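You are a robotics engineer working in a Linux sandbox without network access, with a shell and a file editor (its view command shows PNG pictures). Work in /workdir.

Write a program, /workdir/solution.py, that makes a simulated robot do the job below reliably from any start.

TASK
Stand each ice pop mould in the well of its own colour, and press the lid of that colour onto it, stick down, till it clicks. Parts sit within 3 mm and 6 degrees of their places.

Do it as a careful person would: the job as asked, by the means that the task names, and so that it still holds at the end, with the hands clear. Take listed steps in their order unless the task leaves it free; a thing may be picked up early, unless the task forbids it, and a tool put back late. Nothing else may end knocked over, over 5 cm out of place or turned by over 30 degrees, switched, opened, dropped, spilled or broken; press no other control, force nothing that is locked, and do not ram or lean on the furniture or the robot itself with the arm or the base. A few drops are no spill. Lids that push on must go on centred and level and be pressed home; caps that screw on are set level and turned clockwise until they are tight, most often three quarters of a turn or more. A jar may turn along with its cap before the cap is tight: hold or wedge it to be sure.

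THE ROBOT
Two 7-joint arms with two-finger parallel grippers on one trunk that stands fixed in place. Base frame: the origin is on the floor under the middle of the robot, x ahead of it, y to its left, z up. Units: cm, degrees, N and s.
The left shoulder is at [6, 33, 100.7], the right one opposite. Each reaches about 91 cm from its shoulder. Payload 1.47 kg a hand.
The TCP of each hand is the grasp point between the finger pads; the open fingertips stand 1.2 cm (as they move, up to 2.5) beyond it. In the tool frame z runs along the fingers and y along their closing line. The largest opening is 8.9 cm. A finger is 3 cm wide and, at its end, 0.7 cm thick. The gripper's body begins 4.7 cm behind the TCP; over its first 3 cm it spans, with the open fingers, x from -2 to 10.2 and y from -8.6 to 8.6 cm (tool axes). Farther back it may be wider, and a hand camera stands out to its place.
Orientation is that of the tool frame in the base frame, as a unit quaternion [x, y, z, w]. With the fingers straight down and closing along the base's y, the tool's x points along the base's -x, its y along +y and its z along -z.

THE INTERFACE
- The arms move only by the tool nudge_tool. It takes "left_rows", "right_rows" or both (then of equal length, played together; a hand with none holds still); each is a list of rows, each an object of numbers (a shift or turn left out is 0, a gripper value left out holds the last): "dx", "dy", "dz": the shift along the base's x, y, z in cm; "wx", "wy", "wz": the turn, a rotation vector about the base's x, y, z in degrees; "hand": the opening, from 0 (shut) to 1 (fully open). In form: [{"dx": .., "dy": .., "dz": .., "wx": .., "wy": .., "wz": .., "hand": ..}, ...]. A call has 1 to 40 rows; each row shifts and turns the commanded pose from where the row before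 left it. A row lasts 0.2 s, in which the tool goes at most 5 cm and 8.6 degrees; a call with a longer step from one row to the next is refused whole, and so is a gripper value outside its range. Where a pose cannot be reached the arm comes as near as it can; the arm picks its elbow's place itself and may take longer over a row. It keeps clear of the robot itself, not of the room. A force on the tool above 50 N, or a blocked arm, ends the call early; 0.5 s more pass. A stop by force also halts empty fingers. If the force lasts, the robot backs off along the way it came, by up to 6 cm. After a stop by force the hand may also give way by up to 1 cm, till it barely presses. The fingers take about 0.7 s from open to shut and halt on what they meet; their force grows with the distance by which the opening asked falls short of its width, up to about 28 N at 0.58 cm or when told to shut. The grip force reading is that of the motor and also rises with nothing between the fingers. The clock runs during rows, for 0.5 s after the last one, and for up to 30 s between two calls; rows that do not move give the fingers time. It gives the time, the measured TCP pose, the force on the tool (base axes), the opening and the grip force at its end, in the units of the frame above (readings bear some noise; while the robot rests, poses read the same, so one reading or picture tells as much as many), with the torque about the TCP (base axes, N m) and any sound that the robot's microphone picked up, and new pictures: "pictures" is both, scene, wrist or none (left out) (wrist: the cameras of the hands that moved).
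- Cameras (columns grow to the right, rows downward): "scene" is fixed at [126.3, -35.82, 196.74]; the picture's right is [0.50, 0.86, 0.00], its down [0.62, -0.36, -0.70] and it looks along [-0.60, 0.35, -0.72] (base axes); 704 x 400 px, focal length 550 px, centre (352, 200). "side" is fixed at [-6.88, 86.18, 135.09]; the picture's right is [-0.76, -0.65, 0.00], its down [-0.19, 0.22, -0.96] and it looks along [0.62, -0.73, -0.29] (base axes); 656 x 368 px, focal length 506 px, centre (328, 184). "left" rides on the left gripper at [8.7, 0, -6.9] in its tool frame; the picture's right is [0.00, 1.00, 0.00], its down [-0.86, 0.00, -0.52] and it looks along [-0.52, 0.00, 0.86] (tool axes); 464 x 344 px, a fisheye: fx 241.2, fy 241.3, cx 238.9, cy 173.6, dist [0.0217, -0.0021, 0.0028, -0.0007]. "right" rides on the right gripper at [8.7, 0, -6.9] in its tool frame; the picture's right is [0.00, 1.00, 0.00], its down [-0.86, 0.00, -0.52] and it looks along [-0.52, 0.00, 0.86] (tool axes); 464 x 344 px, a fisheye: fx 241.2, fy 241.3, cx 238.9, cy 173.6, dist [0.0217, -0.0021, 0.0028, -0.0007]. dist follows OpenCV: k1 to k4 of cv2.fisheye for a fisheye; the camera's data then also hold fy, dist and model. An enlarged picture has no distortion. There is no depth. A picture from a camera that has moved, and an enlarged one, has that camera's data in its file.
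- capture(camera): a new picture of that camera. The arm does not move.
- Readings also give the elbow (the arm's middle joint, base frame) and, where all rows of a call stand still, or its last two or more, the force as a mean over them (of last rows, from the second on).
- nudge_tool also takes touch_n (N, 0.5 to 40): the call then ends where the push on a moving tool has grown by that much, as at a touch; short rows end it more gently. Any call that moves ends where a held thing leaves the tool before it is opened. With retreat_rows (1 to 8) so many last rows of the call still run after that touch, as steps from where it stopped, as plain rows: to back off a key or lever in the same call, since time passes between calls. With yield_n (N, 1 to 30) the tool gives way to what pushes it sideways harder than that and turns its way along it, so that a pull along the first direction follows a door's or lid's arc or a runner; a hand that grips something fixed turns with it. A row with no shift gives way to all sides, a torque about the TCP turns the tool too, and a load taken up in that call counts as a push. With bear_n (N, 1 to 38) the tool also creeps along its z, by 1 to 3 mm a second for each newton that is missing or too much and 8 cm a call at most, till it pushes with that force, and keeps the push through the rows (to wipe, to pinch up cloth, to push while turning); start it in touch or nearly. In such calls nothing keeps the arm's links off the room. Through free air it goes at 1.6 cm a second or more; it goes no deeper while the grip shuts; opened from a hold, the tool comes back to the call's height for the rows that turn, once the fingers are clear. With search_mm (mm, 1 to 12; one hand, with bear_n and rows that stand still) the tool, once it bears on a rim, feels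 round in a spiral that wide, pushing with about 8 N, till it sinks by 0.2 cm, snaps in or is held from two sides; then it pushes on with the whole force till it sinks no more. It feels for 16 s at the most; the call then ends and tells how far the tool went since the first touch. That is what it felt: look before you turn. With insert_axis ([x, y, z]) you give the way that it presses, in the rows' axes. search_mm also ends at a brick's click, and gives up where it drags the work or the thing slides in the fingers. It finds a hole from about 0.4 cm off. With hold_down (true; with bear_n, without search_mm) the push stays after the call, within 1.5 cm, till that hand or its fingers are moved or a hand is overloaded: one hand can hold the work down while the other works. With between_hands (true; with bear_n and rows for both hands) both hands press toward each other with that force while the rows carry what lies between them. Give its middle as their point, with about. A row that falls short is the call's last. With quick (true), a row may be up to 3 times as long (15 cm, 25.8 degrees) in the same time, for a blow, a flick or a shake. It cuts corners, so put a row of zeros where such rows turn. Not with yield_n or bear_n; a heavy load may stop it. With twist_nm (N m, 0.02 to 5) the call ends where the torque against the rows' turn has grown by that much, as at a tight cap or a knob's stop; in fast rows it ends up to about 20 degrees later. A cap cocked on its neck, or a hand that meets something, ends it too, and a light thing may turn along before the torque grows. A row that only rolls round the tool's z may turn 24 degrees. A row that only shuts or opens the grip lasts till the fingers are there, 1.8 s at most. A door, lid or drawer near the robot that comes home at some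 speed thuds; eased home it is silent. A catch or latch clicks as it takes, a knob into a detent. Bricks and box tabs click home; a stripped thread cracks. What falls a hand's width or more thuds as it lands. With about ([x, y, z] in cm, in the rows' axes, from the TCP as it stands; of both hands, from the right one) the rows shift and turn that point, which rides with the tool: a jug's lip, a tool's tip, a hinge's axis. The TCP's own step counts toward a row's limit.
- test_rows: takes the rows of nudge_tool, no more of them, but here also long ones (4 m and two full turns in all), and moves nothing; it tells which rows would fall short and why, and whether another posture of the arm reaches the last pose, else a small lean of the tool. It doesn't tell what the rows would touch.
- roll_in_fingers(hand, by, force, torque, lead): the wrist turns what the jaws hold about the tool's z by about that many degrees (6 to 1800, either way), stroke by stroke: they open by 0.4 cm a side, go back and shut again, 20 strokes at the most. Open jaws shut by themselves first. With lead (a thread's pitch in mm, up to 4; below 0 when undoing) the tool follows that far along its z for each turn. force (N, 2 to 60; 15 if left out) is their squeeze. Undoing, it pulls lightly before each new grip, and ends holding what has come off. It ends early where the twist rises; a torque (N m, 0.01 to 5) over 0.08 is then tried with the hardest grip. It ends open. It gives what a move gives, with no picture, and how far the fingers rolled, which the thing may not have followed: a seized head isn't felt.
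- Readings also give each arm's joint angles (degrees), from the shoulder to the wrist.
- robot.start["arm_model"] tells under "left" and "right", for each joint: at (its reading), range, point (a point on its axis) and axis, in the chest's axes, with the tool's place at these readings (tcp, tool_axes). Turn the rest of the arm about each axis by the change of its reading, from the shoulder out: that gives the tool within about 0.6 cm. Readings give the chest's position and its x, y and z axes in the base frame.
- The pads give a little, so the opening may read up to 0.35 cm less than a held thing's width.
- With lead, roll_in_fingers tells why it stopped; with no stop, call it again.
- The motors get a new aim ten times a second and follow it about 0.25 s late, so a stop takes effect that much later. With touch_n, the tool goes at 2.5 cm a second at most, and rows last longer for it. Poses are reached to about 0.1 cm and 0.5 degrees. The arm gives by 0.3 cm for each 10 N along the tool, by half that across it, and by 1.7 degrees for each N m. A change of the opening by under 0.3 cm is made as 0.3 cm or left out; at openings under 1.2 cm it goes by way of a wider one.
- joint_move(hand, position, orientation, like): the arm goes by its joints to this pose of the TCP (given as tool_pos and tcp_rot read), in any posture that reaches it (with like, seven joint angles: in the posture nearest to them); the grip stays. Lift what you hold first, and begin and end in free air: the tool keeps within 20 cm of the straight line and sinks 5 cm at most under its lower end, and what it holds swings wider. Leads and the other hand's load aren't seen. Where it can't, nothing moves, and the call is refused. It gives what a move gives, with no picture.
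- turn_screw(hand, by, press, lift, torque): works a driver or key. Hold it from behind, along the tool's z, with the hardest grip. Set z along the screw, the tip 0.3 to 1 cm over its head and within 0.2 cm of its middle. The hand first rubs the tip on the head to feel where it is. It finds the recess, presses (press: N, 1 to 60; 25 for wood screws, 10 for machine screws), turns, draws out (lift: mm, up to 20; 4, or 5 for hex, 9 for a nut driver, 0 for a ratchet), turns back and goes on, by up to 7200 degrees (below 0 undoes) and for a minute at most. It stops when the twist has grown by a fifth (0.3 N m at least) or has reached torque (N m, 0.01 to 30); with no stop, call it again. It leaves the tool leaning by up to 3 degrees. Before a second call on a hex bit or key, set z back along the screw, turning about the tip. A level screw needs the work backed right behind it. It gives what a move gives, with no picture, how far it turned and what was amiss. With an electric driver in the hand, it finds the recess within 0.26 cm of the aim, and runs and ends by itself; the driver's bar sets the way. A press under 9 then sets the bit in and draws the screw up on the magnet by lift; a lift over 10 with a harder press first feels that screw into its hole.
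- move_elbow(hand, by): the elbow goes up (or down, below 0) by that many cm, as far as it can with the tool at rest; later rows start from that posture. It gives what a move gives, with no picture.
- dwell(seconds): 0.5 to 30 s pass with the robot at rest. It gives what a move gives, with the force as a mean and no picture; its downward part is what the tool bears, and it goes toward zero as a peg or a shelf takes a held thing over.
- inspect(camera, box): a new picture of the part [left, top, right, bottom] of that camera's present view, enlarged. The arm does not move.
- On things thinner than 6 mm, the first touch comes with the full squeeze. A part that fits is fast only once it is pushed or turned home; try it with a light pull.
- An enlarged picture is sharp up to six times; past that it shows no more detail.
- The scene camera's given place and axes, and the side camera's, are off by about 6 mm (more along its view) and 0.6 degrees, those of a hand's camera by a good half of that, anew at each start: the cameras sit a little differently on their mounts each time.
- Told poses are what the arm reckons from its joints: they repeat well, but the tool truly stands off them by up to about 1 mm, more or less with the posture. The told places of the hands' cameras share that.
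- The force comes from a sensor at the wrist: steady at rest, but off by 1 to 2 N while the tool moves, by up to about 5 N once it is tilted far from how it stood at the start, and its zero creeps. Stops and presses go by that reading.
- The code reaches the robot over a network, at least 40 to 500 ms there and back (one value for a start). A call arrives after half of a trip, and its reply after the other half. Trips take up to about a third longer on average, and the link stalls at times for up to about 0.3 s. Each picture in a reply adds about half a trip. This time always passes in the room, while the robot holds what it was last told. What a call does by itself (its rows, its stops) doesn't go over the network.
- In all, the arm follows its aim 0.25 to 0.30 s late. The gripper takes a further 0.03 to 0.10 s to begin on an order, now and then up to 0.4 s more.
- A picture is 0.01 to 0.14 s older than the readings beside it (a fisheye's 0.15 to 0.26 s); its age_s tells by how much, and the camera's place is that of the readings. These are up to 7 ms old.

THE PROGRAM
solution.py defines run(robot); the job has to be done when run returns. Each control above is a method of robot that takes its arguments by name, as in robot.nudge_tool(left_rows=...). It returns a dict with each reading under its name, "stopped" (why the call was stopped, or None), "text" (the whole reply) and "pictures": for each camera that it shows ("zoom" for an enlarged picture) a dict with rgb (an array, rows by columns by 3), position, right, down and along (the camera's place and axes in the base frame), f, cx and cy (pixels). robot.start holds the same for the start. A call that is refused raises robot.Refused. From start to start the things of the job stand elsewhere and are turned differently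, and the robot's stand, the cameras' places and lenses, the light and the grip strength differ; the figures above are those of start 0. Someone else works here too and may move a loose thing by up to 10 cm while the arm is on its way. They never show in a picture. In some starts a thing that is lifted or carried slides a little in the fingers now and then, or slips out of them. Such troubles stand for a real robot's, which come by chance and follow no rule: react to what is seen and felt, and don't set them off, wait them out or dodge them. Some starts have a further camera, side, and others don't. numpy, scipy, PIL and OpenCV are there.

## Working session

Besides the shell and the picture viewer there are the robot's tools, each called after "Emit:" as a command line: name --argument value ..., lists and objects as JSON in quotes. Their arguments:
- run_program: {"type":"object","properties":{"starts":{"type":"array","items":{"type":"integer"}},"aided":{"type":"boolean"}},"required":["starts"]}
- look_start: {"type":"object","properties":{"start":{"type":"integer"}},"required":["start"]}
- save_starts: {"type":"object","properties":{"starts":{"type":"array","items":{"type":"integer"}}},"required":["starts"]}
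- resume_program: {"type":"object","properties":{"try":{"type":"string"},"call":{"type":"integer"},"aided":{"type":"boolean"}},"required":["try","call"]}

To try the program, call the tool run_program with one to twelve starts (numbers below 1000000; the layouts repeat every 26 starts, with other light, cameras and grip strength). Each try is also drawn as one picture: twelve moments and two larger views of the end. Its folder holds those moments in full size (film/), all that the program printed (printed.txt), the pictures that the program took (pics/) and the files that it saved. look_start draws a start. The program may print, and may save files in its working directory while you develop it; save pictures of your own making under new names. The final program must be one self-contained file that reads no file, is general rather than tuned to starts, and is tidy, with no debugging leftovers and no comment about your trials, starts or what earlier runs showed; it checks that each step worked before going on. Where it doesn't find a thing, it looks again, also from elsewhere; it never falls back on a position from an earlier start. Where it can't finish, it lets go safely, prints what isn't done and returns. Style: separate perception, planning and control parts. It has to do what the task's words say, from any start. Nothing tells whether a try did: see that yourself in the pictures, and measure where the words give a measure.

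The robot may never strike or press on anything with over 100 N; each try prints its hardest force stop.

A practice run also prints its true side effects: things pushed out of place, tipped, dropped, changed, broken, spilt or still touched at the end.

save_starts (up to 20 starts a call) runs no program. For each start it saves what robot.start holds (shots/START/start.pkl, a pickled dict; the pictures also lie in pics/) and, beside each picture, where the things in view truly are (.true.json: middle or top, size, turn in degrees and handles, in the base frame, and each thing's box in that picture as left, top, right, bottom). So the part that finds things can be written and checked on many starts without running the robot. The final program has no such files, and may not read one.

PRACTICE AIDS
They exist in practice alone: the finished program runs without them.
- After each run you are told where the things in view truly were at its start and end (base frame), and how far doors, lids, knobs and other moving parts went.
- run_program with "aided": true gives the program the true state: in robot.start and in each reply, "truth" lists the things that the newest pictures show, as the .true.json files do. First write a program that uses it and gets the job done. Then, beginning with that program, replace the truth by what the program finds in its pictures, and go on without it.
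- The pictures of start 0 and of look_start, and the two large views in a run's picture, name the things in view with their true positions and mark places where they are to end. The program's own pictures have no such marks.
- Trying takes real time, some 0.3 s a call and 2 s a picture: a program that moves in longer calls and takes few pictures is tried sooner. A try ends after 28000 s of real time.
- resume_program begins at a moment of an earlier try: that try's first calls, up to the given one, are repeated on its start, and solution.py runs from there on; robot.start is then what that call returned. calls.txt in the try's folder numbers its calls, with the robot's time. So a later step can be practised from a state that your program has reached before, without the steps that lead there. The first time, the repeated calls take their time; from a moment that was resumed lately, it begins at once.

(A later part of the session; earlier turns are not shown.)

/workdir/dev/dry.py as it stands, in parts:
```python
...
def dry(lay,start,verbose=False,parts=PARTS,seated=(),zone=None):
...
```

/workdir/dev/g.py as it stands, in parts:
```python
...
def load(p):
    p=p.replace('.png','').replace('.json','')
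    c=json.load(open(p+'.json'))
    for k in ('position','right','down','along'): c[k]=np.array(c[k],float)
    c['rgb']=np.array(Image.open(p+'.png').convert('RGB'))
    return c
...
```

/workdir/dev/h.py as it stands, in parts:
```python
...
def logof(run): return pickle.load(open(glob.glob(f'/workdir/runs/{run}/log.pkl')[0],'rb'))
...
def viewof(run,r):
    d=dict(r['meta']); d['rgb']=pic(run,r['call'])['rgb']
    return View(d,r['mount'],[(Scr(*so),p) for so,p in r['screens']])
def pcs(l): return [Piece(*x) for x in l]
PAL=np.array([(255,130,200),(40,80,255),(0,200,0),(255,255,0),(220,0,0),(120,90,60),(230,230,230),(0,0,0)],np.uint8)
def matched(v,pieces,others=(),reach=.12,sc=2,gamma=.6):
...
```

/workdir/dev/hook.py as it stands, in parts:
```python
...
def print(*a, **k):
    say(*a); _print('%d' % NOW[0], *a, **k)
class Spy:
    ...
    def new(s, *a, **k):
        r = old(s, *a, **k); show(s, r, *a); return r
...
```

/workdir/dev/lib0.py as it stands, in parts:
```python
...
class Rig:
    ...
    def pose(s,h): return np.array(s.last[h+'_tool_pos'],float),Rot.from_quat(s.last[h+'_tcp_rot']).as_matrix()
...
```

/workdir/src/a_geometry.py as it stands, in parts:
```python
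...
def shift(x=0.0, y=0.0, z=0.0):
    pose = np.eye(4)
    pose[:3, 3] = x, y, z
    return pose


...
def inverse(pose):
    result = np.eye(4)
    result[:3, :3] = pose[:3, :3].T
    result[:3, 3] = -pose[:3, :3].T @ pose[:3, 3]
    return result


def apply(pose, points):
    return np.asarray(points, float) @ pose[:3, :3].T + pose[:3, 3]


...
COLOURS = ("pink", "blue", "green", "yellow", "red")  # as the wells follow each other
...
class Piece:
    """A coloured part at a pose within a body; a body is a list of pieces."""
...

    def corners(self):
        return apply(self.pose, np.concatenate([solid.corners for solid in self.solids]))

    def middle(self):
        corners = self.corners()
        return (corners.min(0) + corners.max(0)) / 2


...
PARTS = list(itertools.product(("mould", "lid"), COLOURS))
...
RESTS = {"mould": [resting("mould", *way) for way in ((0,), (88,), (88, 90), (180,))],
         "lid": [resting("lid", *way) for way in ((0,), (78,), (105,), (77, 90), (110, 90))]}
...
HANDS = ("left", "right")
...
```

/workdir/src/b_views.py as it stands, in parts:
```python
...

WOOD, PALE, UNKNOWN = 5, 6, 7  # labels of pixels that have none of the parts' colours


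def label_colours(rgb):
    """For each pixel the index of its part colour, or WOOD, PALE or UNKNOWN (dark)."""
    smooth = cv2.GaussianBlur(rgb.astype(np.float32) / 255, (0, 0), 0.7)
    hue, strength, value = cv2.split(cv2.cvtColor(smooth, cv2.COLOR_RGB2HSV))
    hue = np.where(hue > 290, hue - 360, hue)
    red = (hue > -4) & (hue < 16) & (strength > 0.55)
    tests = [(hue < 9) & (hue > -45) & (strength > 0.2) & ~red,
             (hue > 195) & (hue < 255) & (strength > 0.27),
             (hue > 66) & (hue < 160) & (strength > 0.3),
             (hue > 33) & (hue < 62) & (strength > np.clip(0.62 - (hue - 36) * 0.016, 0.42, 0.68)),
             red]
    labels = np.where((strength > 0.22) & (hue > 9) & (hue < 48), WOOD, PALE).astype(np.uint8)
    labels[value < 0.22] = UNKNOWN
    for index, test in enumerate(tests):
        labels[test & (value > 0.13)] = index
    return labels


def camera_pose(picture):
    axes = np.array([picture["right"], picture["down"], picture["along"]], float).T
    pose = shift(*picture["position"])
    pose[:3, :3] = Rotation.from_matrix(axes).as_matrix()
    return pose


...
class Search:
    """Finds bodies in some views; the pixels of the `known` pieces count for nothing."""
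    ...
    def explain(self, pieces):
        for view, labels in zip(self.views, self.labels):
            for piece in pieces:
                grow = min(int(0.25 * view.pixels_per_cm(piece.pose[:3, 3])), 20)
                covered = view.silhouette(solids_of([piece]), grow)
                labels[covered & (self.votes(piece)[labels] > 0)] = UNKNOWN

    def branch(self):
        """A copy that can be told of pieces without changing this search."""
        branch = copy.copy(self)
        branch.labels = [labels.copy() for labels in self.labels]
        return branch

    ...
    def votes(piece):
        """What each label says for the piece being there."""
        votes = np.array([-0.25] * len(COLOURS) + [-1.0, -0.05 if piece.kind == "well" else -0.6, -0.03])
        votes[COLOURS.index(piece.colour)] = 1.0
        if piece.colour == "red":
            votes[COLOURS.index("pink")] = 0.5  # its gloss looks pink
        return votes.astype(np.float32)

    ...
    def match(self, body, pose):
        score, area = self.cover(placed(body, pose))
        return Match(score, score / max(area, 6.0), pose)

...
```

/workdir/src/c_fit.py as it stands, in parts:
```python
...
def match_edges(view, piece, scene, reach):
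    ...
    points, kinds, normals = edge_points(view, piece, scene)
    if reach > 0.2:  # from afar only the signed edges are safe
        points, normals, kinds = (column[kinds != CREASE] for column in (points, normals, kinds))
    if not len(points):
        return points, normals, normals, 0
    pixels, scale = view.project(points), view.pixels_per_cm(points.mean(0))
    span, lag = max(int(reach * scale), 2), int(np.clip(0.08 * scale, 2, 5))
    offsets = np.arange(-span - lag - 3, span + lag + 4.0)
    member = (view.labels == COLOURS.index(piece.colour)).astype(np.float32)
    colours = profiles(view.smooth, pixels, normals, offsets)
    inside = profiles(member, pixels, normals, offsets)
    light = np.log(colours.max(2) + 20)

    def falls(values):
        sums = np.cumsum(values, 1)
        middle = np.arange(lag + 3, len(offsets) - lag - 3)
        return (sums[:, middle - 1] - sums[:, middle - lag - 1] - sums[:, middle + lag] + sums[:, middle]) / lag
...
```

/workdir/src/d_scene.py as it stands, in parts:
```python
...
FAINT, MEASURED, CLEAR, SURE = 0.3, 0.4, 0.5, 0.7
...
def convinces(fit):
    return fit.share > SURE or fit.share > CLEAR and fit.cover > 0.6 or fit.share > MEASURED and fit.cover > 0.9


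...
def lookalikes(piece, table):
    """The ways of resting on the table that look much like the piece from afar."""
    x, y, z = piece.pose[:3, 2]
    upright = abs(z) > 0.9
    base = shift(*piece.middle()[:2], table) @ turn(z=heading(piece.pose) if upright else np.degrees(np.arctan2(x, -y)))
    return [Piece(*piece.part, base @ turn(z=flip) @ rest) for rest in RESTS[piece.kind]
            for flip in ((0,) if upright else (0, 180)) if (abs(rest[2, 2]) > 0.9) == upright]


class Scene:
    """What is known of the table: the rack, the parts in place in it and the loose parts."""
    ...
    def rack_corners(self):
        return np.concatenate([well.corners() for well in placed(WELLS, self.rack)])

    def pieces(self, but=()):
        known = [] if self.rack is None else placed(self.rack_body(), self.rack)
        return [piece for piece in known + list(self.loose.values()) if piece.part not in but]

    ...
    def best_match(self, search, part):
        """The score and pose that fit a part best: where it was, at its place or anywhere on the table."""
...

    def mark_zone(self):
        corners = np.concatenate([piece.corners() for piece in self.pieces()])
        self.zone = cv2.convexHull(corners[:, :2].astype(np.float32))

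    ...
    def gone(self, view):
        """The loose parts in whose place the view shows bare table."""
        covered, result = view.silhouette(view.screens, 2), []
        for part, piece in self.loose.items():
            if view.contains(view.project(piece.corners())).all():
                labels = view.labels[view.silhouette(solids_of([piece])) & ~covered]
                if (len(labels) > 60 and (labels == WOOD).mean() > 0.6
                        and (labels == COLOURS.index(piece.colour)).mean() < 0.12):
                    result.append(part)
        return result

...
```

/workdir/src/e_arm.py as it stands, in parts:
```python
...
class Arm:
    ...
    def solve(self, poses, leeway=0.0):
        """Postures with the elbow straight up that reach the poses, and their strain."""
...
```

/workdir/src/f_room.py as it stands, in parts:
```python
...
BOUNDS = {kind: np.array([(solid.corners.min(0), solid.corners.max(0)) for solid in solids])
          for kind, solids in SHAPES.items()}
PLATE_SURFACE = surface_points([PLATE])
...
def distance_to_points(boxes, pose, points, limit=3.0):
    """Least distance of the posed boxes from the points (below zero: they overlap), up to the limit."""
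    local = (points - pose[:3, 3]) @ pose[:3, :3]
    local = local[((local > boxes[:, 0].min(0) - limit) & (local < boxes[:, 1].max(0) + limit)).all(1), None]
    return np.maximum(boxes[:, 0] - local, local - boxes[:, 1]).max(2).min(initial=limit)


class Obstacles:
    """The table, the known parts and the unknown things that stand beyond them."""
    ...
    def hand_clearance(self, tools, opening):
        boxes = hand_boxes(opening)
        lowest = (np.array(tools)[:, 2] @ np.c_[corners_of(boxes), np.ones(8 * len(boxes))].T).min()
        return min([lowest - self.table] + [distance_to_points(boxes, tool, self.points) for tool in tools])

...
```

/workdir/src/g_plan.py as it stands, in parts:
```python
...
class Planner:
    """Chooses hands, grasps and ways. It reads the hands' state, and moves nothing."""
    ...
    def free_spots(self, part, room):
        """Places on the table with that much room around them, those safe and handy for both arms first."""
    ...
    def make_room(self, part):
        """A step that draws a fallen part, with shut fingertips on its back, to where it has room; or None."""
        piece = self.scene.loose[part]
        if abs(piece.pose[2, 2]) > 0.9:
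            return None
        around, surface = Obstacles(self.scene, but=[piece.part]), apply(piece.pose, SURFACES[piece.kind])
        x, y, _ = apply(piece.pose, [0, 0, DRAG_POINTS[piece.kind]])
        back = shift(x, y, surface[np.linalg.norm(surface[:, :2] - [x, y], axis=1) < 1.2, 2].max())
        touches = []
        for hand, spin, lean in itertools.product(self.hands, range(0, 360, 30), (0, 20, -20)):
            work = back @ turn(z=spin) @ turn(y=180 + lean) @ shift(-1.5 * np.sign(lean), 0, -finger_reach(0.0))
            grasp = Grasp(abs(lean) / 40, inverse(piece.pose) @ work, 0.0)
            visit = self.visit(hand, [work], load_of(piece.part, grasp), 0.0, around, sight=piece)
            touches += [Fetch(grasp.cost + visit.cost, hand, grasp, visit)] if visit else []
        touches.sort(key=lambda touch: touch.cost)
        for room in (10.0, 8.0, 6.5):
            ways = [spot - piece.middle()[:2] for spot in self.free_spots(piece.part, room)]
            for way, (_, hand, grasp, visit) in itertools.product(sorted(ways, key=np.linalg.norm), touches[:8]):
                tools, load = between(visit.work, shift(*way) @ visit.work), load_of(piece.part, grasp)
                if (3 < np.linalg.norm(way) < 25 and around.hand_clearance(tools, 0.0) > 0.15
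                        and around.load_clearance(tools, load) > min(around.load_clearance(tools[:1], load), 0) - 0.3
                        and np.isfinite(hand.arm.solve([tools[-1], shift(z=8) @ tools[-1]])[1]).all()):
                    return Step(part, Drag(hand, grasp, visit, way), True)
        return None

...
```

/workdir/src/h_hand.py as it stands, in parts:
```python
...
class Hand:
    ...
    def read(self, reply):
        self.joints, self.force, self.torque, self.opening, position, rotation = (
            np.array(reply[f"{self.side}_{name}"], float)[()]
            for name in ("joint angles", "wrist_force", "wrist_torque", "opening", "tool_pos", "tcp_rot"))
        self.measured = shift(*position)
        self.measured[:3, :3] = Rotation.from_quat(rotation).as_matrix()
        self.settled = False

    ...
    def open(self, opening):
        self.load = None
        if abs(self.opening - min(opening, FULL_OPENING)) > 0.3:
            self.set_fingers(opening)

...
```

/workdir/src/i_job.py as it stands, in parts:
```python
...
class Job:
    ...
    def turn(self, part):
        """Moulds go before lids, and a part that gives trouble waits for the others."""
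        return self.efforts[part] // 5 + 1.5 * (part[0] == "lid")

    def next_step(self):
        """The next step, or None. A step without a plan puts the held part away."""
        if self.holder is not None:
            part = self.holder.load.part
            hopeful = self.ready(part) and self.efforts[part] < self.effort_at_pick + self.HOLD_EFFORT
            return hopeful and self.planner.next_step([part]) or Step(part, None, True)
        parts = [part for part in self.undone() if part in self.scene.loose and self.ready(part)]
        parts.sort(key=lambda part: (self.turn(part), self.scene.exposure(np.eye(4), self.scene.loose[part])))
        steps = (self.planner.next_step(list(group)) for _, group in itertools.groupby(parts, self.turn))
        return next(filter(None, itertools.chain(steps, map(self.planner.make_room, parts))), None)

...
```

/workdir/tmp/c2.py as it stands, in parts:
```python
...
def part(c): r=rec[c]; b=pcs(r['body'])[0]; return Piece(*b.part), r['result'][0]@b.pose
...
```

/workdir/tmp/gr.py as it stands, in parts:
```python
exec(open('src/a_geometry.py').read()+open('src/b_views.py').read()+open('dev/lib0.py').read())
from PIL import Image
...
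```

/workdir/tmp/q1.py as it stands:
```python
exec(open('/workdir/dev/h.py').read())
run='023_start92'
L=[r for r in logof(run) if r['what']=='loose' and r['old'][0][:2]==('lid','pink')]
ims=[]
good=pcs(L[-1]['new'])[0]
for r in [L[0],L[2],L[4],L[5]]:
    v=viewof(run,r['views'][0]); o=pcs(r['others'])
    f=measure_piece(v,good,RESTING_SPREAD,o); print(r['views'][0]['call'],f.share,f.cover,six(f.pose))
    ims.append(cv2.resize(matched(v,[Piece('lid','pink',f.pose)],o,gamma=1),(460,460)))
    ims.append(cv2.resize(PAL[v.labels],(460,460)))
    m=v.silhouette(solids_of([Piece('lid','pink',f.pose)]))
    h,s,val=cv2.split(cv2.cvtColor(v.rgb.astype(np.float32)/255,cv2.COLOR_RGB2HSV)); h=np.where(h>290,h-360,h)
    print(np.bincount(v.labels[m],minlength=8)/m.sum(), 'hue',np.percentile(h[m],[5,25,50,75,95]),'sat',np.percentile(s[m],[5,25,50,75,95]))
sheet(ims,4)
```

```bash
cd /workdir && python - <<'E'
import re
def sub(f,a,b):
    s=open(f).read(); assert s.count(a)==1,(f,a,s.count(a)); open(f,'w').write(s.replace(a,b))
f='src/b_views.py'
sub(f,'''WOOD, PALE, UNKNOWN = 5, 6, 7  # labels of pixels that have none of the parts' colours
''','''# Labels of pixels beyond the parts' colours; REDDISH may be red, or pink in the shade.
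REDDISH, WOOD, PALE, UNKNOWN = range(5, 9)
''')
sub(f,'''    """For each pixel the index of its part colour, or WOOD, PALE or UNKNOWN (dark)."""''','''    """For each pixel the index of its part colour, or REDDISH, WOOD, PALE or UNKNOWN (dark)."""''')
sub(f,'''             red]
''','''             red,
             red & (strength < 0.66)]
''')
sub(f,'''    return labels


def camera_pose''','''    return labels


def shows(labels, colour):
    """Which of the labels go with the colour."""
    return (labels == COLOURS.index(colour)) | (labels == REDDISH) & (colour in ("pink", "red"))


def camera_pose''')
sub(f,'''        votes = np.array([-0.25] * len(COLOURS) + [-1.0, -0.05 if piece.kind == "well" else -0.6, -0.03])
        votes[COLOURS.index(piece.colour)] = 1.0
        if piece.colour == "red":
            votes[COLOURS.index("pink")] = 0.5  # its gloss looks pink
''','''        votes = np.array([-0.25] * WOOD + [-1.0, -0.05 if piece.kind == "well" else -0.6, -0.03])
        votes[COLOURS.index(piece.colour)] = 1.0
        if piece.colour == "red":
            votes[[REDDISH, COLOURS.index("pink")]] = 1.0, 0.5  # its gloss looks pink
        if piece.colour == "pink":
            votes[REDDISH] = 0.5
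''')
sub('src/c_fit.py','member = (view.labels == COLOURS.index(piece.colour)).astype(np.float32)','member = shows(view.labels, piece.colour).astype(np.float32)')
f='src/d_scene.py'
sub(f,'''    return fit.share > SURE or fit.share > CLEAR and fit.cover > 0.6 or fit.share > MEASURED and fit.cover > 0.9''',
'''    return fit.share > SURE or fit.cover > 0.6 and fit.share + fit.cover / 3 > SURE''')
sub(f,'''                if (len(labels) > 60 and (labels == WOOD).mean() > 0.6
                        and (labels == COLOURS.index(piece.colour)).mean() < 0.12):''','''                if len(labels) > 60 and (labels == WOOD).mean() > 0.6 and shows(labels, piece.colour).mean() < 0.12:''')
sub(f,'''    def mark_zone(self):''','''    def lies_by_rack(self, part):
        piece = self.loose[part]
        return not piece.upright() and np.linalg.norm((self.rack_corners() - piece.middle())[:, :2], axis=1).min() < 10

    def mark_zone(self):''')
sub(f,'''    x, y, z = piece.pose[:3, 2]
    upright = abs(z) > 0.9
''','''    (x, y), upright = piece.pose[:2, 2], piece.upright()
''')
sub('src/a_geometry.py','''    def corners(self):
        return apply(self.pose''','''    def upright(self):
        """Whether the piece stands on one of its ends."""
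        return abs(self.pose[2, 2]) > 0.9

    def corners(self):
        return apply(self.pose''')
f='src/g_plan.py'
sub(f,'''        if abs(piece.pose[2, 2]) > 0.9:
            return None''','''        if piece.upright():
            return None''')
f='src/i_job.py'
sub(f,'''        """Moulds go before lids, and a part that gives trouble waits for the others."""
        return self.efforts[part] // 5''','''        """Moulds go before lids, and a part that gives trouble waits for the others.

        One that has fallen by the rack goes first, as there is less room there with each part.
        """
        if self.scene.lies_by_rack(part) and self.efforts[part] < 20:
            return -1
        return self.efforts[part] // 5''')
sub(f,'''        steps = (self.planner.next_step(list(group)) for _, group in itertools.groupby(parts, self.turn))
        return next(filter(None, itertools.chain(steps, map(self.planner.make_room, parts))), None)''','''        groups = [list(group) for _, group in itertools.groupby(parts, self.turn)]
        steps = (self.planner.next_step(group) or next(filter(None, map(self.planner.make_room, group)), None)
                 for group in groups)
        return next(filter(None, steps), None)''')
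E
sed -i 's/(220,0,0),(120,90,60)/(220,0,0),(255,80,80),(120,90,60)/' dev/h.py
grep -n "WOOD\|UNKNOWN" src/*.py | cut -c1-170; sed -i 's/minlength=8/minlength=9/' tmp/q1.py; OMP_NUM_THREADS=1 python tmp/q1.py; ls tmp/*.py | tr '\n' ' '; cat tmp/r4.py tmp/l1.py
```

```text
src/b_views.py:8:REDDISH, WOOD, PALE, UNKNOWN = range(5, 9)
src/b_views.py:12:    """For each pixel the index of its part colour, or REDDISH, WOOD, PALE or UNKNOWN (dark)."""
src/b_views.py:23:    labels = np.where((strength > 0.22) & (hue > 9) & (hue < 48), WOOD, PALE).astype(np.uint8)
src/b_views.py:24:    labels[value < 0.22] = UNKNOWN
src/b_views.py:110:            coloured = (view.labels < WOOD).astype(np.uint8)
src/b_views.py:112:            self.labels.append(np.where(view.silhouette(view.screens) | blurred, UNKNOWN, view.labels))
src/b_views.py:120:                labels[covered & (self.votes(piece)[labels] > 0)] = UNKNOWN
src/b_views.py:131:        votes = np.array([-0.25] * WOOD + [-1.0, -0.05 if piece.kind == "well" else -0.6, -0.03])
src/b_views.py:152:                counts = np.bincount(labels[low[1]:high[1], low[0]:high[0]][mask > 0], minlength=UNKNOWN + 1)
src/b_views.py:155:                area += scale * counts[:UNKNOWN].sum()
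src/d_scene.py:187:                if len(labels) > 60 and (labels == WOOD).mean() > 0.6 and shows(labels, piece.colour).mean() < 0.12:
93 0.6553870395831327 0.822121040757832 [ 45.79 -47.74  89.98  -0.27   0.06  28.42]
[0.63 0.   0.   0.   0.   0.32 0.03 0.   0.01] hue [-4.96 -4.03 -2.54  2.89 13.59] sat [0.43 0.51 0.54 0.58 0.63]
107 0.48090074117687176 0.9076491823337401 [ 45.69 -47.58  89.92  -0.07   0.05  28.6 ]
[0.89 0.   0.   0.   0.   0.04 0.03 0.03 0.  ] hue [-4.39 -3.   -1.67  1.38  9.41] sat [0.22 0.38 0.46 0.5  0.58]
133 0.7740253373075529 0.8610445183689424 [ 45.76 -47.69  89.94  -0.46   0.02  28.43]
[0.72 0.   0.   0.   0.   0.26 0.02 0.   0.  ] hue [-5.   -4.03 -2.73  0.72  8.96] sat [0.42 0.5  0.52 0.56 0.61]
146 0.698122641644193 0.9496100818703131 [ 45.72 -47.64  89.95  -0.24   0.1   28.39]
[0.91 0.   0.   0.   0.   0.07 0.02 0.   0.  ] hue [-4.38 -3.21 -2.05  0.81  6.9 ] sat [0.33 0.44 0.49 0.53 0.59]
tmp/a.py tmp/b.py tmp/c.py tmp/c2.py tmp/d1.py tmp/e.py tmp/e1.py tmp/exp.py tmp/f1.py tmp/f2.py tmp/f3.py tmp/g1.py tmp/gr.py tmp/k.py tmp/l1.py tmp/p1.py tmp/q1.py tmp/q2.py tmp/q3.py tmp/q4.py tmp/q5.py tmp/r1.py tmp/r2.py tmp/r3.py tmp/r4.py tmp/r5.py tmp/r6.py tmp/s.py tmp/s1.py tmp/s2.py tmp/s3.py tmp/s4.py tmp/s5.py tmp/s6.py tmp/s7.py tmp/s8.py tmp/s9.py tmp/t.py tmp/t2.py tmp/t3.py tmp/t4.py tmp/t5.py tmp/v.py tmp/v1.py tmp/v2.py tmp/v3.py exec(open('/workdir/dev/h.py').read())
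if os.environ.get('V'): exec(open(os.environ['V']).read())
ims=[]
for run in ['021_start%d'%k for k in (53,58,59,60,61)]:
    for r in logof(run):
        if r['what']=='loose':
            old=pcs(r['old'])[0]; was=r['new'] and pcs(r['new'])[0]
            v=viewof(run,r['views'][0]); sc=Scene(); sc.loose={p.part:p for p in pcs(r['others'])+[old]}
            t=time.process_time(); sc.measure_loose(v,old.part); new=sc.loose.get(old.part); t=time.process_time()-t
            d=np.abs(new.corners().mean(0)-was.corners().mean(0)).max()+np.abs(new.pose[:3,2]-was.pose[:3,2]).max() if new and was else -1
            if (new is None)!=(was is None) or d>.1:
                print(run[-2:],r['views'][0]['call'],old.part,bool(was),bool(new),'%.2f'%d,new and (new.middle(),new.pose[:3,2]),'cpu %.1f'%t)
                if new and len(ims)<16:
                    im=matched(v,[new],[],sc=340/v.size[0]); cv2.putText(im,'%s:%d'%(run[-2:],r['views'][0]['call']),(4,16),0,.55,(255,255,255),2); ims.append(im)
sheet(ims,4)
exec(open('/workdir/dev/h.py').read())
n=0
for run in sorted(glob.glob('/workdir/runs/022_*')+glob.glob('/workdir/runs/020_*')):
    run=os.path.basename(run)
    for r in logof(run):
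        if r['what']=='measure' and r['by']=='measure_load':
            v=viewof(run,r['views'][0]); B=pcs(r['body'])[0]; O=pcs(r['others']); tool=r['pose']
            f=r['result']; u=measure([v],[B],tool,UNTURNED_SPREAD,O)
            def cr(fit):
                d,a=gap_between(tool,fit[0]); return fit[1]-min(.03*((d/.25)**2+(a/2.5)**2),.1)
            old=u[1]>f[1]-.06; new=cr(u)>cr(f); n+=1
            d=np.abs(B.moved(f[0]).corners()-B.moved(u[0]).corners()).max()
            if old!=new and d>.15: print(run[-2:],r['views'][0]['call'],B.part,'own' if np.linalg.norm(apply(inverse(tool),v.eye)-CAMERA[:3,3])<2 else 'taker','free',six(inverse(tool)@f[0]),'%.2f'%f[1],'unt',six(inverse(tool)@u[0])[:3],'%.2f'%u[1],'-> unt' if new else '-> free',flush=True)
print(n)
```

```bash
cd /workdir && cat > tmp/q6.py <<'E'
exec(open('/workdir/dev/h.py').read())
n=0
for d in sorted(glob.glob('runs/02[23]_start*')):
    run=os.path.basename(d)
    for k,r in enumerate([r for r in logof(run) if r['what']=='parts'][:3]):
        wanted=[p for p in r['wanted'] if p[1] in('pink','red')]
        if not wanted: continue
        sc=Scene(); sc.rack=r['rack']; sc.seated=set(r['seated']); was={p.part:p for p in pcs(r['loose'])}
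        sc.loose={k_:p for k_,p in was.items() if k_ not in wanted}
        views=[viewof(run,v) for v in r['views']]
        search=Search(views,sc.pieces(but=wanted))
        for colour in('pink','red'):
            w=[p for p in wanted if p[1]==colour]; outcomes=[]
            for order in itertools.permutations(w):
                b,total,found=search.branch(),0,[]
                for part in order:
                    s,pose=sc.best_match(b,part)
                    if pose is not None: total+=s; found.append(Piece(*part,pose)); b.explain(found[-1:])
                outcomes.append((total,b,found))
            _,search,found=max(outcomes,key=lambda o:o[0]); new={p.part:p for p in found}
            for part in w:
                n+=1; a,b=was.get(part),new.get(part)
                if (a is None)!=(b is None) or a and (np.linalg.norm(a.middle()-b.middle())>.6 or a.pose[:3,2]@b.pose[:3,2]<.9):
                    print(run,k,part,a and (a.middle(),a.pose[:3,2]),b and (b.middle(),b.pose[:3,2]),flush=True)
print(n)
E
cat > dev/mc2.py <<'E'
# mc2.py kind seed count : offline plans for parts that have fallen against the rack
src=open('/workdir/dev/dry.py').read().split("if __name__")[0]; exec(src)
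L=pickle.load(open('/workdir/tmp/layouts.pkl','rb'))
def case(kind,seed):
    rng=np.random.default_rng(seed); i=int(rng.integers(20)); lay=dict(L[i])
    sc=Scene(); sc.rack=lay['rack']; sc.loose={p:Piece(*p,lay[p]) for p in PARTS}; sc.mark_zone()
    order=[(kind,c) for c in rng.permutation(COLOURS).tolist()]; k=int(rng.integers(5)); part=order[k]
    seated=order[:k]+[p for p in PARTS if kind=='lid' and p[0]=='mould']
    for p in seated: sc.seated.add(p); del sc.loose[p]
    around=Obstacles(sc,but=[part]); plate=apply(sc.rack,PLATE_SURFACE)
    r=int(rng.choice(len(RESTS[kind]),p=[0,.75,.25,0] if kind=='mould' else [0,.4,.3,.15,.15]))
    while True:
        x,y=sc.rack[:2,3]+rng.uniform(-20,20,2)
        pose=shift(x,y,sc.table)@turn(z=rng.uniform(0,360))@RESTS[kind][r]
        if distance_to_points(BOUNDS[kind],pose,around.points)>0 and distance_to_points(BOUNDS[kind],pose,plate)<1.5 and x>sc.zone[:,0,0].min():break
    lay[part]=pose
    return i,lay,part,seated,sc.zone,r,k
if __name__=='__main__':
    kind=sys.argv[1]; bad=0
    seeds=list(map(int,sys.argv[2].split(','))) if ',' in sys.argv[2] else range(int(sys.argv[2]),int(sys.argv[2])+int(sys.argv[3]))
    for seed in seeds:
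        i,lay,part,seated,zone,r,k=case(kind,seed); t=time.time(); pose=lay[part]
        ok,out=dry(lay,pickle.load(open(f'/workdir/shots/{i%20}/start.pkl','rb')),parts=[part],seated=seated,zone=zone); bad+=not ok
        print(seed,i,'on',k,'rest',r,Piece(*part,pose).middle()[:2].round(),apply(inverse(lay['rack']),Piece(*part,pose).middle())[:2].round(),'dir',round(np.degrees(np.arctan2(pose[1,2],pose[0,2]))),'%.0fs'%(time.time()-t),*out,flush=True)
    print('bad',bad)
E
export OMP_NUM_THREADS=1
(timeout 560 python tmp/q6.py > tmp/q6.txt 2>&1 &) ; timeout 560 python dev/mc2.py mould 0 30; cat tmp/q6.txt
```

```text
0 17 on 0 rest 2 [64.  5.] [ -8. -13.] dir -177 3s mg: Ls43 45(0.5)
1 9 on 4 rest 1 [65. 12.] [-7. 12.] dir 57 11s my: Le33>s>s~ 28(0.8)
2 16 on 2 rest 1 [ 57. -25.] [  8. -13.] dir -70 6s mg: Re2>e 15(0.3)
3 16 on 4 rest 1 [ 56. -24.] [  7. -12.] dir 106 8s my: Re2>e 15(0.3)
4 14 on 4 rest 1 [43.  3.] [-7. 14.] dir -120 7s my: Le22(EXPOSED 9)>e~ 0(0.2)
5 13 on 4 rest 1 [69. -7.] [-7. -1.] dir -163 14s mp: !NONE
6 8 on 1 rest 2 [77.  3.] [ -8. -13.] dir 145 6s mr: Ls33>s>s~ 28(0.3)
7 18 on 3 rest 1 [47. 18.] [-6. 16.] dir -88 7s mr: Le22(EXPOSED 7)>s~ 15(0.9)
8 14 on 1 rest 2 [ 43. -28.] [ -3. -16.] dir 82 16s my: !NONE
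9 8 on 3 rest 1 [ 53. -16.] [-1. 16.] dir -174 10s mr: !NONE
10 15 on 2 rest 1 [41.  7.] [-7. 15.] dir -147 6s mb: Le2(EXPOSED 7)>s 0(0.2)
11 2 on 3 rest 1 [78.  3.] [ -8. -11.] dir -44 5s my: !NONE
12 12 on 0 rest 1 [67. -0.] [-8.  4.] dir 103 4s mb: Re22>s 28(0.5)
13 17 on 4 rest 1 [ 66. -10.] [-9.  2.] dir 157 22s mb: DRAG[ 3. -2.] Re18>e 28(0.6)
14 3 on 3 rest 2 [64.  6.] [9. 0.] dir 116 16s mb: DRAG[3. 8.] Ls18>~s~ 15(1.0)
15 18 on 1 rest 1 [48. 20.] [-5. 17.] dir 78 5s mg: Re22(EXPOSED 6)>e~ 0(0.1)
16 10 on 0 rest 1 [52.  6.] [10.  1.] dir 88 4s mp: Re22>s 15(0.3)
17 14 on 3 rest 1 [ 52. -29.] [  7. -16.] dir -91 7s mg: Re2>s~ 15(0.9)
18 17 on 1 rest 1 [63.  5.] [ -7. -14.] dir -10 3s mg: Le2>e~ 15(0.4)
19 11 on 1 rest 1 [ 75. -15.] [9. 6.] dir -170 6s mb: Re18>s>e~ 0(0.3)
20 17 on 0 rest 1 [65. -4.] [-8. -5.] dir -24 9s mp: DRAG[ 4. -6.] Re22>s~ 15(0.4)
21 6 on 3 rest 1 [62.  7.] [-9.  1.] dir 55 4s my: Le2>e~ 0(0.4)
22 15 on 0 rest 1 [ 52. -13.] [-9. -8.] dir 158 4s mb: Re2>s~ 15(0.4)
23 0 on 3 rest 1 [61.  5.] [ 9. -0.] dir 59 15s mp: Le33>s>s~~~ 15(0.4)
24 7 on 2 rest 1 [54.  4.] [-5. 16.] dir 125 5s mb: Le33(EXPOSED 7)~ 55(1.1)
25 10 on 1 rest 1 [62. 10.] [ 8. -9.] dir 10 13s mb: DRAG[-9. -0.] Le2>e~~ 15(0.2)
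26 17 on 0 rest 1 [59.  8.] [ -3. -17.] dir 125 3s mp: Le33(EXPOSED 4) 55(0.4)
27 0 on 2 rest 2 [61.  6.] [9. 1.] dir 167 5s mg: Rs18>s 0(1.0)
28 13 on 3 rest 1 [50. -1.] [ 8. 10.] dir 134 6s mg: Le18(EXPOSED 9)~>~e 15(0.1)
29 18 on 2 rest 1 [60. 17.] [ 7. 13.] dir -25 8s mb: DRAG[-6. 10.] Le2>e~ 0(0.2)
bad 4
022_start65 1 ('mould', 'red') (array([51.3 , 37.48, 94.23]), array([0., 0., 1.])) (array([51.14, 40.23, 92.31]), array([ 0.21, -0.98,  0.03]))
022_start80 2 ('mould', 'red') (array([56.89, 54.56, 83.23]), array([-0.41, -0.91,  0.09])) (array([56.24, 52.24, 87.27]), array([-0.4 , -0.88,  0.25]))
023_start92 2 ('lid', 'pink') (array([ 44.53, -46.34,  92.  ]), array([-0.45,  0.86, -0.26])) (array([ 45.45, -47.39,  94.93]), array([0., 0., 1.]))
023_start94 0 ('lid', 'pink') (array([ 54.  , -47.68,  94.92]), array([0., 0., 1.])) (array([ 57.98, -30.49,  94.92]), array([0., 0., 1.]))
023_start94 0 ('lid', 'red') (array([ 58.  , -30.5 ,  94.92]), array([0., 0., 1.])) (array([ 54.  , -47.68,  94.92]), array([0., 0., 1.]))
```

```bash
cd /workdir && python - <<'E'
def sub(f,a,b):
    s=open(f).read(); assert s.count(a)==1,(f,a,s.count(a)); open(f,'w').write(s.replace(a,b))
sub('src/b_views.py','''            votes[REDDISH] = 0.5
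''','''            votes[[REDDISH, COLOURS.index("red")]] = 0.4, -1.5
''')
E
cat > tmp/q7.py <<'E'
exec(open('/workdir/dev/h.py').read())
rows=[]
for d in sorted(glob.glob('runs/02[023]_start*')):
    run=os.path.basename(d)
    r=[r for r in logof(run) if r['what']=='parts'][0]
    views=[viewof(run,v) for v in r['views']]; sc=Scene(); sc.rack=r['rack']; s=Search(views,sc.pieces())
    out={}
    for p in pcs(r['loose']):
        if p.colour in('pink','red'):
            out[p.part]=[s.match([Piece(p.kind,c)],p.pose) for c in('pink','red')]
    print(run[-3:],' | '.join('%s %s: asP %.2f(%3.0f) asR %.2f(%3.0f)'%(k[1],k[0][0],m[0].share,m[0].score,m[1].share,m[1].score) for k,m in sorted(out.items())),flush=True)
E
export OMP_NUM_THREADS=1
cat > tmp/q8.py <<'E'
exec(open('/workdir/dev/mc2.py').read().split("if __name__=='__main__':\n    kind")[0])
kind=sys.argv[1]
for seed in map(int,sys.argv[2].split(',')):
    i,lay,part,seated,zone,r,k=case(kind,seed); start=pickle.load(open(f'/workdir/shots/{i%20}/start.pkl','rb'))
    sc=Scene(); sc.rack=lay['rack']; sc.loose={p:Piece(*p,lay[p]) for p in PARTS}; sc.zone=zone
    for p in seated: sc.seated.add(p); del sc.loose[p]
    H=[FH(start,s) for s in HANDS]; pl=Planner(sc,H); piece=sc.loose[part]
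    _v=pl.visit; got=[]
    def v(hand,works,load,op,around,**kw):
        r=_v(hand,works,load,op,around,**kw); got.append((around.hand_clearance(works,0.),np.isfinite(hand.arm.solve(works)[1][0]),r is not None)); return r
    pl.visit=v; st=pl.make_room(part); g=np.array(got)
    print(seed,piece.middle().round(),'clear',(g[:,0]>.15).sum(),'reach',g[:,1].sum(),'both',((g[:,0]>.15)*g[:,1]).sum(),'visits',g[:,2].sum(),'spots',[[ (s-piece.middle()[:2]).round().astype(int).tolist() for s in sorted(pl.free_spots(part,room),key=lambda s:np.linalg.norm(s-piece.middle()[:2]))[:3]] for room in(10,8,6.5)],st and st.plan.way)
E
python tmp/q8.py mould 5,8,9,11 & python tmp/q7.py; wait
```

```text
t16 pink l: asP 0.93( 21) asR 0.44( 10) | red l: asP -0.07( -4) asR 0.67( 42) | pink m: asP 0.82( 69) asR 0.38( 32) | red m: asP -1.26(-161) asR 0.85(109)
t17 pink l: asP 0.85( 54) asR 0.42( 26) | red l: asP -0.64(-40) asR 0.86( 54) | pink m: asP 0.91( 96) asR 0.43( 46) | red m: asP -1.25(-118) asR 0.90( 84)
t18 pink l: asP 0.83( 49) asR 0.37( 22) | red l: asP -0.56(-68) asR 0.70( 84) | pink m: asP 0.89( 72) asR 0.42( 34) | red m: asP -1.21(-113) asR 0.79( 73)
t19 pink l: asP 0.88( 33) asR 0.41( 15) | red l: asP -0.71(-39) asR 0.82( 46) | pink m: asP 0.85( 67) asR 0.44( 35) | red m: asP -1.11(-84) asR 0.81( 61)
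t38 pink l: asP 0.94( 42) asR 0.45( 20) | red l: asP -0.52(-47) asR 0.71( 64) | pink m: asP 0.87(111) asR 0.40( 51) | red m: asP -1.04(-62) asR 0.75( 45)
t39 pink l: asP 0.90( 64) asR 0.44( 31) | red l: asP -0.53(-52) asR 0.75( 73) | pink m: asP 0.84( 84) asR 0.42( 42) | red m: asP -1.26(-44) asR 0.89( 31)
t40 pink l: asP 0.99( 23) asR 0.49( 12) | red l: asP -0.37(-29) asR 0.77( 60) | pink m: asP 0.95(115) asR 0.46( 56) | red m: asP -1.16(-164) asR 0.91(128)
t41 pink l: asP 0.98( 33) asR 0.48( 16) | red l: asP -0.14(-10) asR 0.67( 46) | pink m: asP 0.88( 87) asR 0.41( 40) | red m: asP -1.14(-152) asR 0.88(118)
t42 pink l: asP 0.93( 24) asR 0.44( 11) | red l: asP -0.09( -6) asR 0.70( 48) | pink m: asP 0.82( 70) asR 0.38( 32) | red m: asP -1.23(-148) asR 0.90(109)
t43 pink l: asP 0.79( 45) asR 0.38( 21) | red l: asP -0.75(-45) asR 0.80( 49) | pink m: asP 0.87( 84) asR 0.41( 39) | red m: asP -1.30(-121) asR 0.85( 79)
t44 pink l: asP 0.74( 36) asR 0.31( 15) | red l: asP -0.69(-65) asR 0.72( 67) | pink m: asP 0.85( 81) asR 0.39( 37) | red m: asP -1.25(-112) asR 0.76( 68)
t45 pink l: asP 0.89( 32) asR 0.41( 15) | red l: asP -0.24(-13) asR 0.65( 35) | pink m: asP 0.91( 76) asR 0.43( 36) | red m: asP -0.96(-77) asR 0.76( 61)
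t64 pink l: asP 0.93( 40) asR 0.44( 19) | red l: asP -0.51(-44) asR 0.70( 61) | pink m: asP 0.89(115) asR 0.42( 54) | red m: asP -1.11(-65) asR 0.83( 49)
t65 pink l: asP 0.94( 58) asR 0.48( 29) | red l: asP -0.41(-26) asR 0.76( 48) | pink m: asP 0.84( 80) asR 0.39( 37) | red m: asP -1.16(-82) asR 0.90( 64)
t66 pink l: asP 0.98( 23) asR 0.48( 11) | red l: asP -0.40(-31) asR 0.76( 59) | pink m: asP 0.90(105) asR 0.42( 50) | red m: asP -1.23(-166) asR 0.88(119)
t67 pink l: asP 0.99( 45) asR 0.49( 22) | red l: asP -0.03( -2) asR 0.69( 48) | pink m: asP 0.92( 95) asR 0.44( 45) | red m: asP -1.09(-151) asR 0.87(120)
t68 pink l: asP 0.91( 41) asR 0.43( 19) | red l: asP -0.34(-32) asR 0.69( 65) | pink m: asP 0.75( 86) asR 0.33( 38) | red m: asP -1.25(-130) asR 0.88( 91)
t69 pink l: asP 0.80( 41) asR 0.39( 20) | red l: asP -0.90(-86) asR 0.74( 71) | pink m: asP 0.90(112) asR 0.43( 53) | red m: asP -1.22(-165) asR 0.86(116)
t70 pink l: asP 0.88( 53) asR 0.41( 24) | red l: asP -0.66(-80) asR 0.73( 89) | pink m: asP 0.91( 78) asR 0.43( 37) | red m: asP -1.25(-112) asR 0.86( 77)
t71 pink l: asP 0.94( 42) asR 0.45( 20) | red l: asP -0.30(-15) asR 0.61( 31) | pink m: asP 0.90( 63) asR 0.44( 31) | red m: asP -1.02(-76) asR 0.78( 58)
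t78 pink l: asP 0.95( 61) asR 0.46( 29) | red l: asP -0.56(-70) asR 0.72( 90) | pink m: asP 0.92( 62) asR 0.44( 30) | red m: asP -1.09(-115) asR 0.88( 93)
t79 pink l: asP 0.93( 21) asR 0.44( 10) | red l: asP -0.83(-69) asR 0.70( 58) | pink m: asP 0.74( 92) asR 0.35( 43) | red m: asP -1.15(-134) asR 0.74( 86)
t80 pink l: asP 0.92( 64) asR 0.44( 31) | red l: asP -0.67(-52) asR 0.71( 55) | pink m: asP 0.90( 53) asR 0.43( 25) | red m: asP -1.23(-76) asR 0.85( 53)
t81 pink l: asP 0.88( 78) asR 0.42( 37) | red l: asP -0.60(-73) asR 0.75( 90) | pink m: asP 0.90( 67) asR 0.43( 32) | red m: asP -1.11(-56) asR 0.90( 45)
105 pink l: asP 0.99( 24) asR 0.49( 12) | red l: asP -0.46(-41) asR 0.71( 64) | pink m: asP 0.83(111) asR 0.37( 50) | red m: asP -1.18(-142) asR 0.75( 91)
106 pink l: asP 0.95( 82) asR 0.46( 40) | red l: asP -0.54(-67) asR 0.73( 91) | pink m: asP 0.89( 29) asR 0.41( 13) | red m: asP -1.16(-36) asR 0.83( 26)
t82 pink l: asP 0.90( 36) asR 0.42( 17) | red l: asP -0.57(-49) asR 0.77( 67) | pink m: asP 0.95( 62) asR 0.46( 30) | red m: asP -1.14(-141) asR 0.85(105)
t84 pink l: asP 0.96( 21) asR 0.46( 10) | red l: asP -0.46(-40) asR 0.80( 70) | pink m: asP 0.97(124) asR 0.47( 61) | red m: asP -1.17(-95) asR 0.88( 71)
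t86 pink l: asP 0.95( 42) asR 0.46( 20) | red l: asP -0.68(-46) asR 0.91( 61) | pink m: asP 0.89( 88) asR 0.42( 41) | red m: asP -1.09(-95) asR 0.85( 74)
t88 pink l: asP 0.97( 42) asR 0.47( 21) | red l: asP -0.70(-44) asR 0.83( 52) | pink m: asP 0.92(111) asR 0.44( 53) | red m: asP -1.16(-112) asR 0.83( 80)
t90 pink l: asP 0.95( 42) asR 0.46( 21) | red l: asP -0.56(-50) asR 0.79( 71) | pink m: asP 0.93(119) asR 0.44( 57) | red m: asP -1.04(-62) asR 0.84( 50)
t92 pink l: asP 0.81( 18) asR 0.56( 12) | red l: asP -1.08(-86) asR 0.83( 67) | pink m: asP 0.75( 89) asR 0.57( 67) | red m: asP -1.34(-189) asR 0.90(128)
t94 pink l: asP 0.96( 23) asR 0.46( 11) | red l: asP 0.22( 11) asR 0.65( 33) | pink m: asP 0.77( 87) asR 0.35( 39) | red m: asP -1.21(-153) asR 0.94(119)
t95 pink l: asP 0.85( 40) asR 0.40( 19) | red l: asP -0.71(-47) asR 0.87( 57) | pink m: asP 0.84( 74) asR 0.38( 34) | red m: asP -1.30(-124) asR 0.82( 79)
t96 pink l: asP 0.70( 40) asR 0.28( 16) | red l: asP -0.68(-82) asR 0.67( 81) | pink m: asP 0.91( 74) asR 0.43( 35) | red m: asP -1.22(-113) asR 0.78( 72)
t97 pink l: asP 0.93( 39) asR 0.44( 18) | red l: asP -0.51(-28) asR 0.58( 32) | pink m: asP 0.90( 68) asR 0.42( 32) | red m: asP -0.95(-67) asR 0.74( 52)
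5 [69. -7. 91.] clear 42 reach 29.0 both 14.0 visits 3.0 spots [[[-9, 20], [-3, 24], [-9, 26]], [[-13, 14], [-9, 18], [-3, 22]], [[-13, 12], [-9, 16], [-3, 20]]] None
8 [ 43. -28.  92.] clear 48 reach 42.0 both 30.0 visits 30.0 spots [[], [], [[16, 14]]] None
9 [ 53. -16.  91.] clear 44 reach 57.0 both 38.0 visits 29.0 spots [[], [[16, 33]], [[16, 5], [4, 23], [14, 31]]] None
11 [78.  3. 91.] clear 64 reach 6.0 both 3.0 visits 0.0 spots [[[-13, 18], [-19, 16], [-13, 24]], [[-13, 16], [-7, 20], [-19, 12]], [[-13, 14], [-7, 18], [-19, 10]]] None
```

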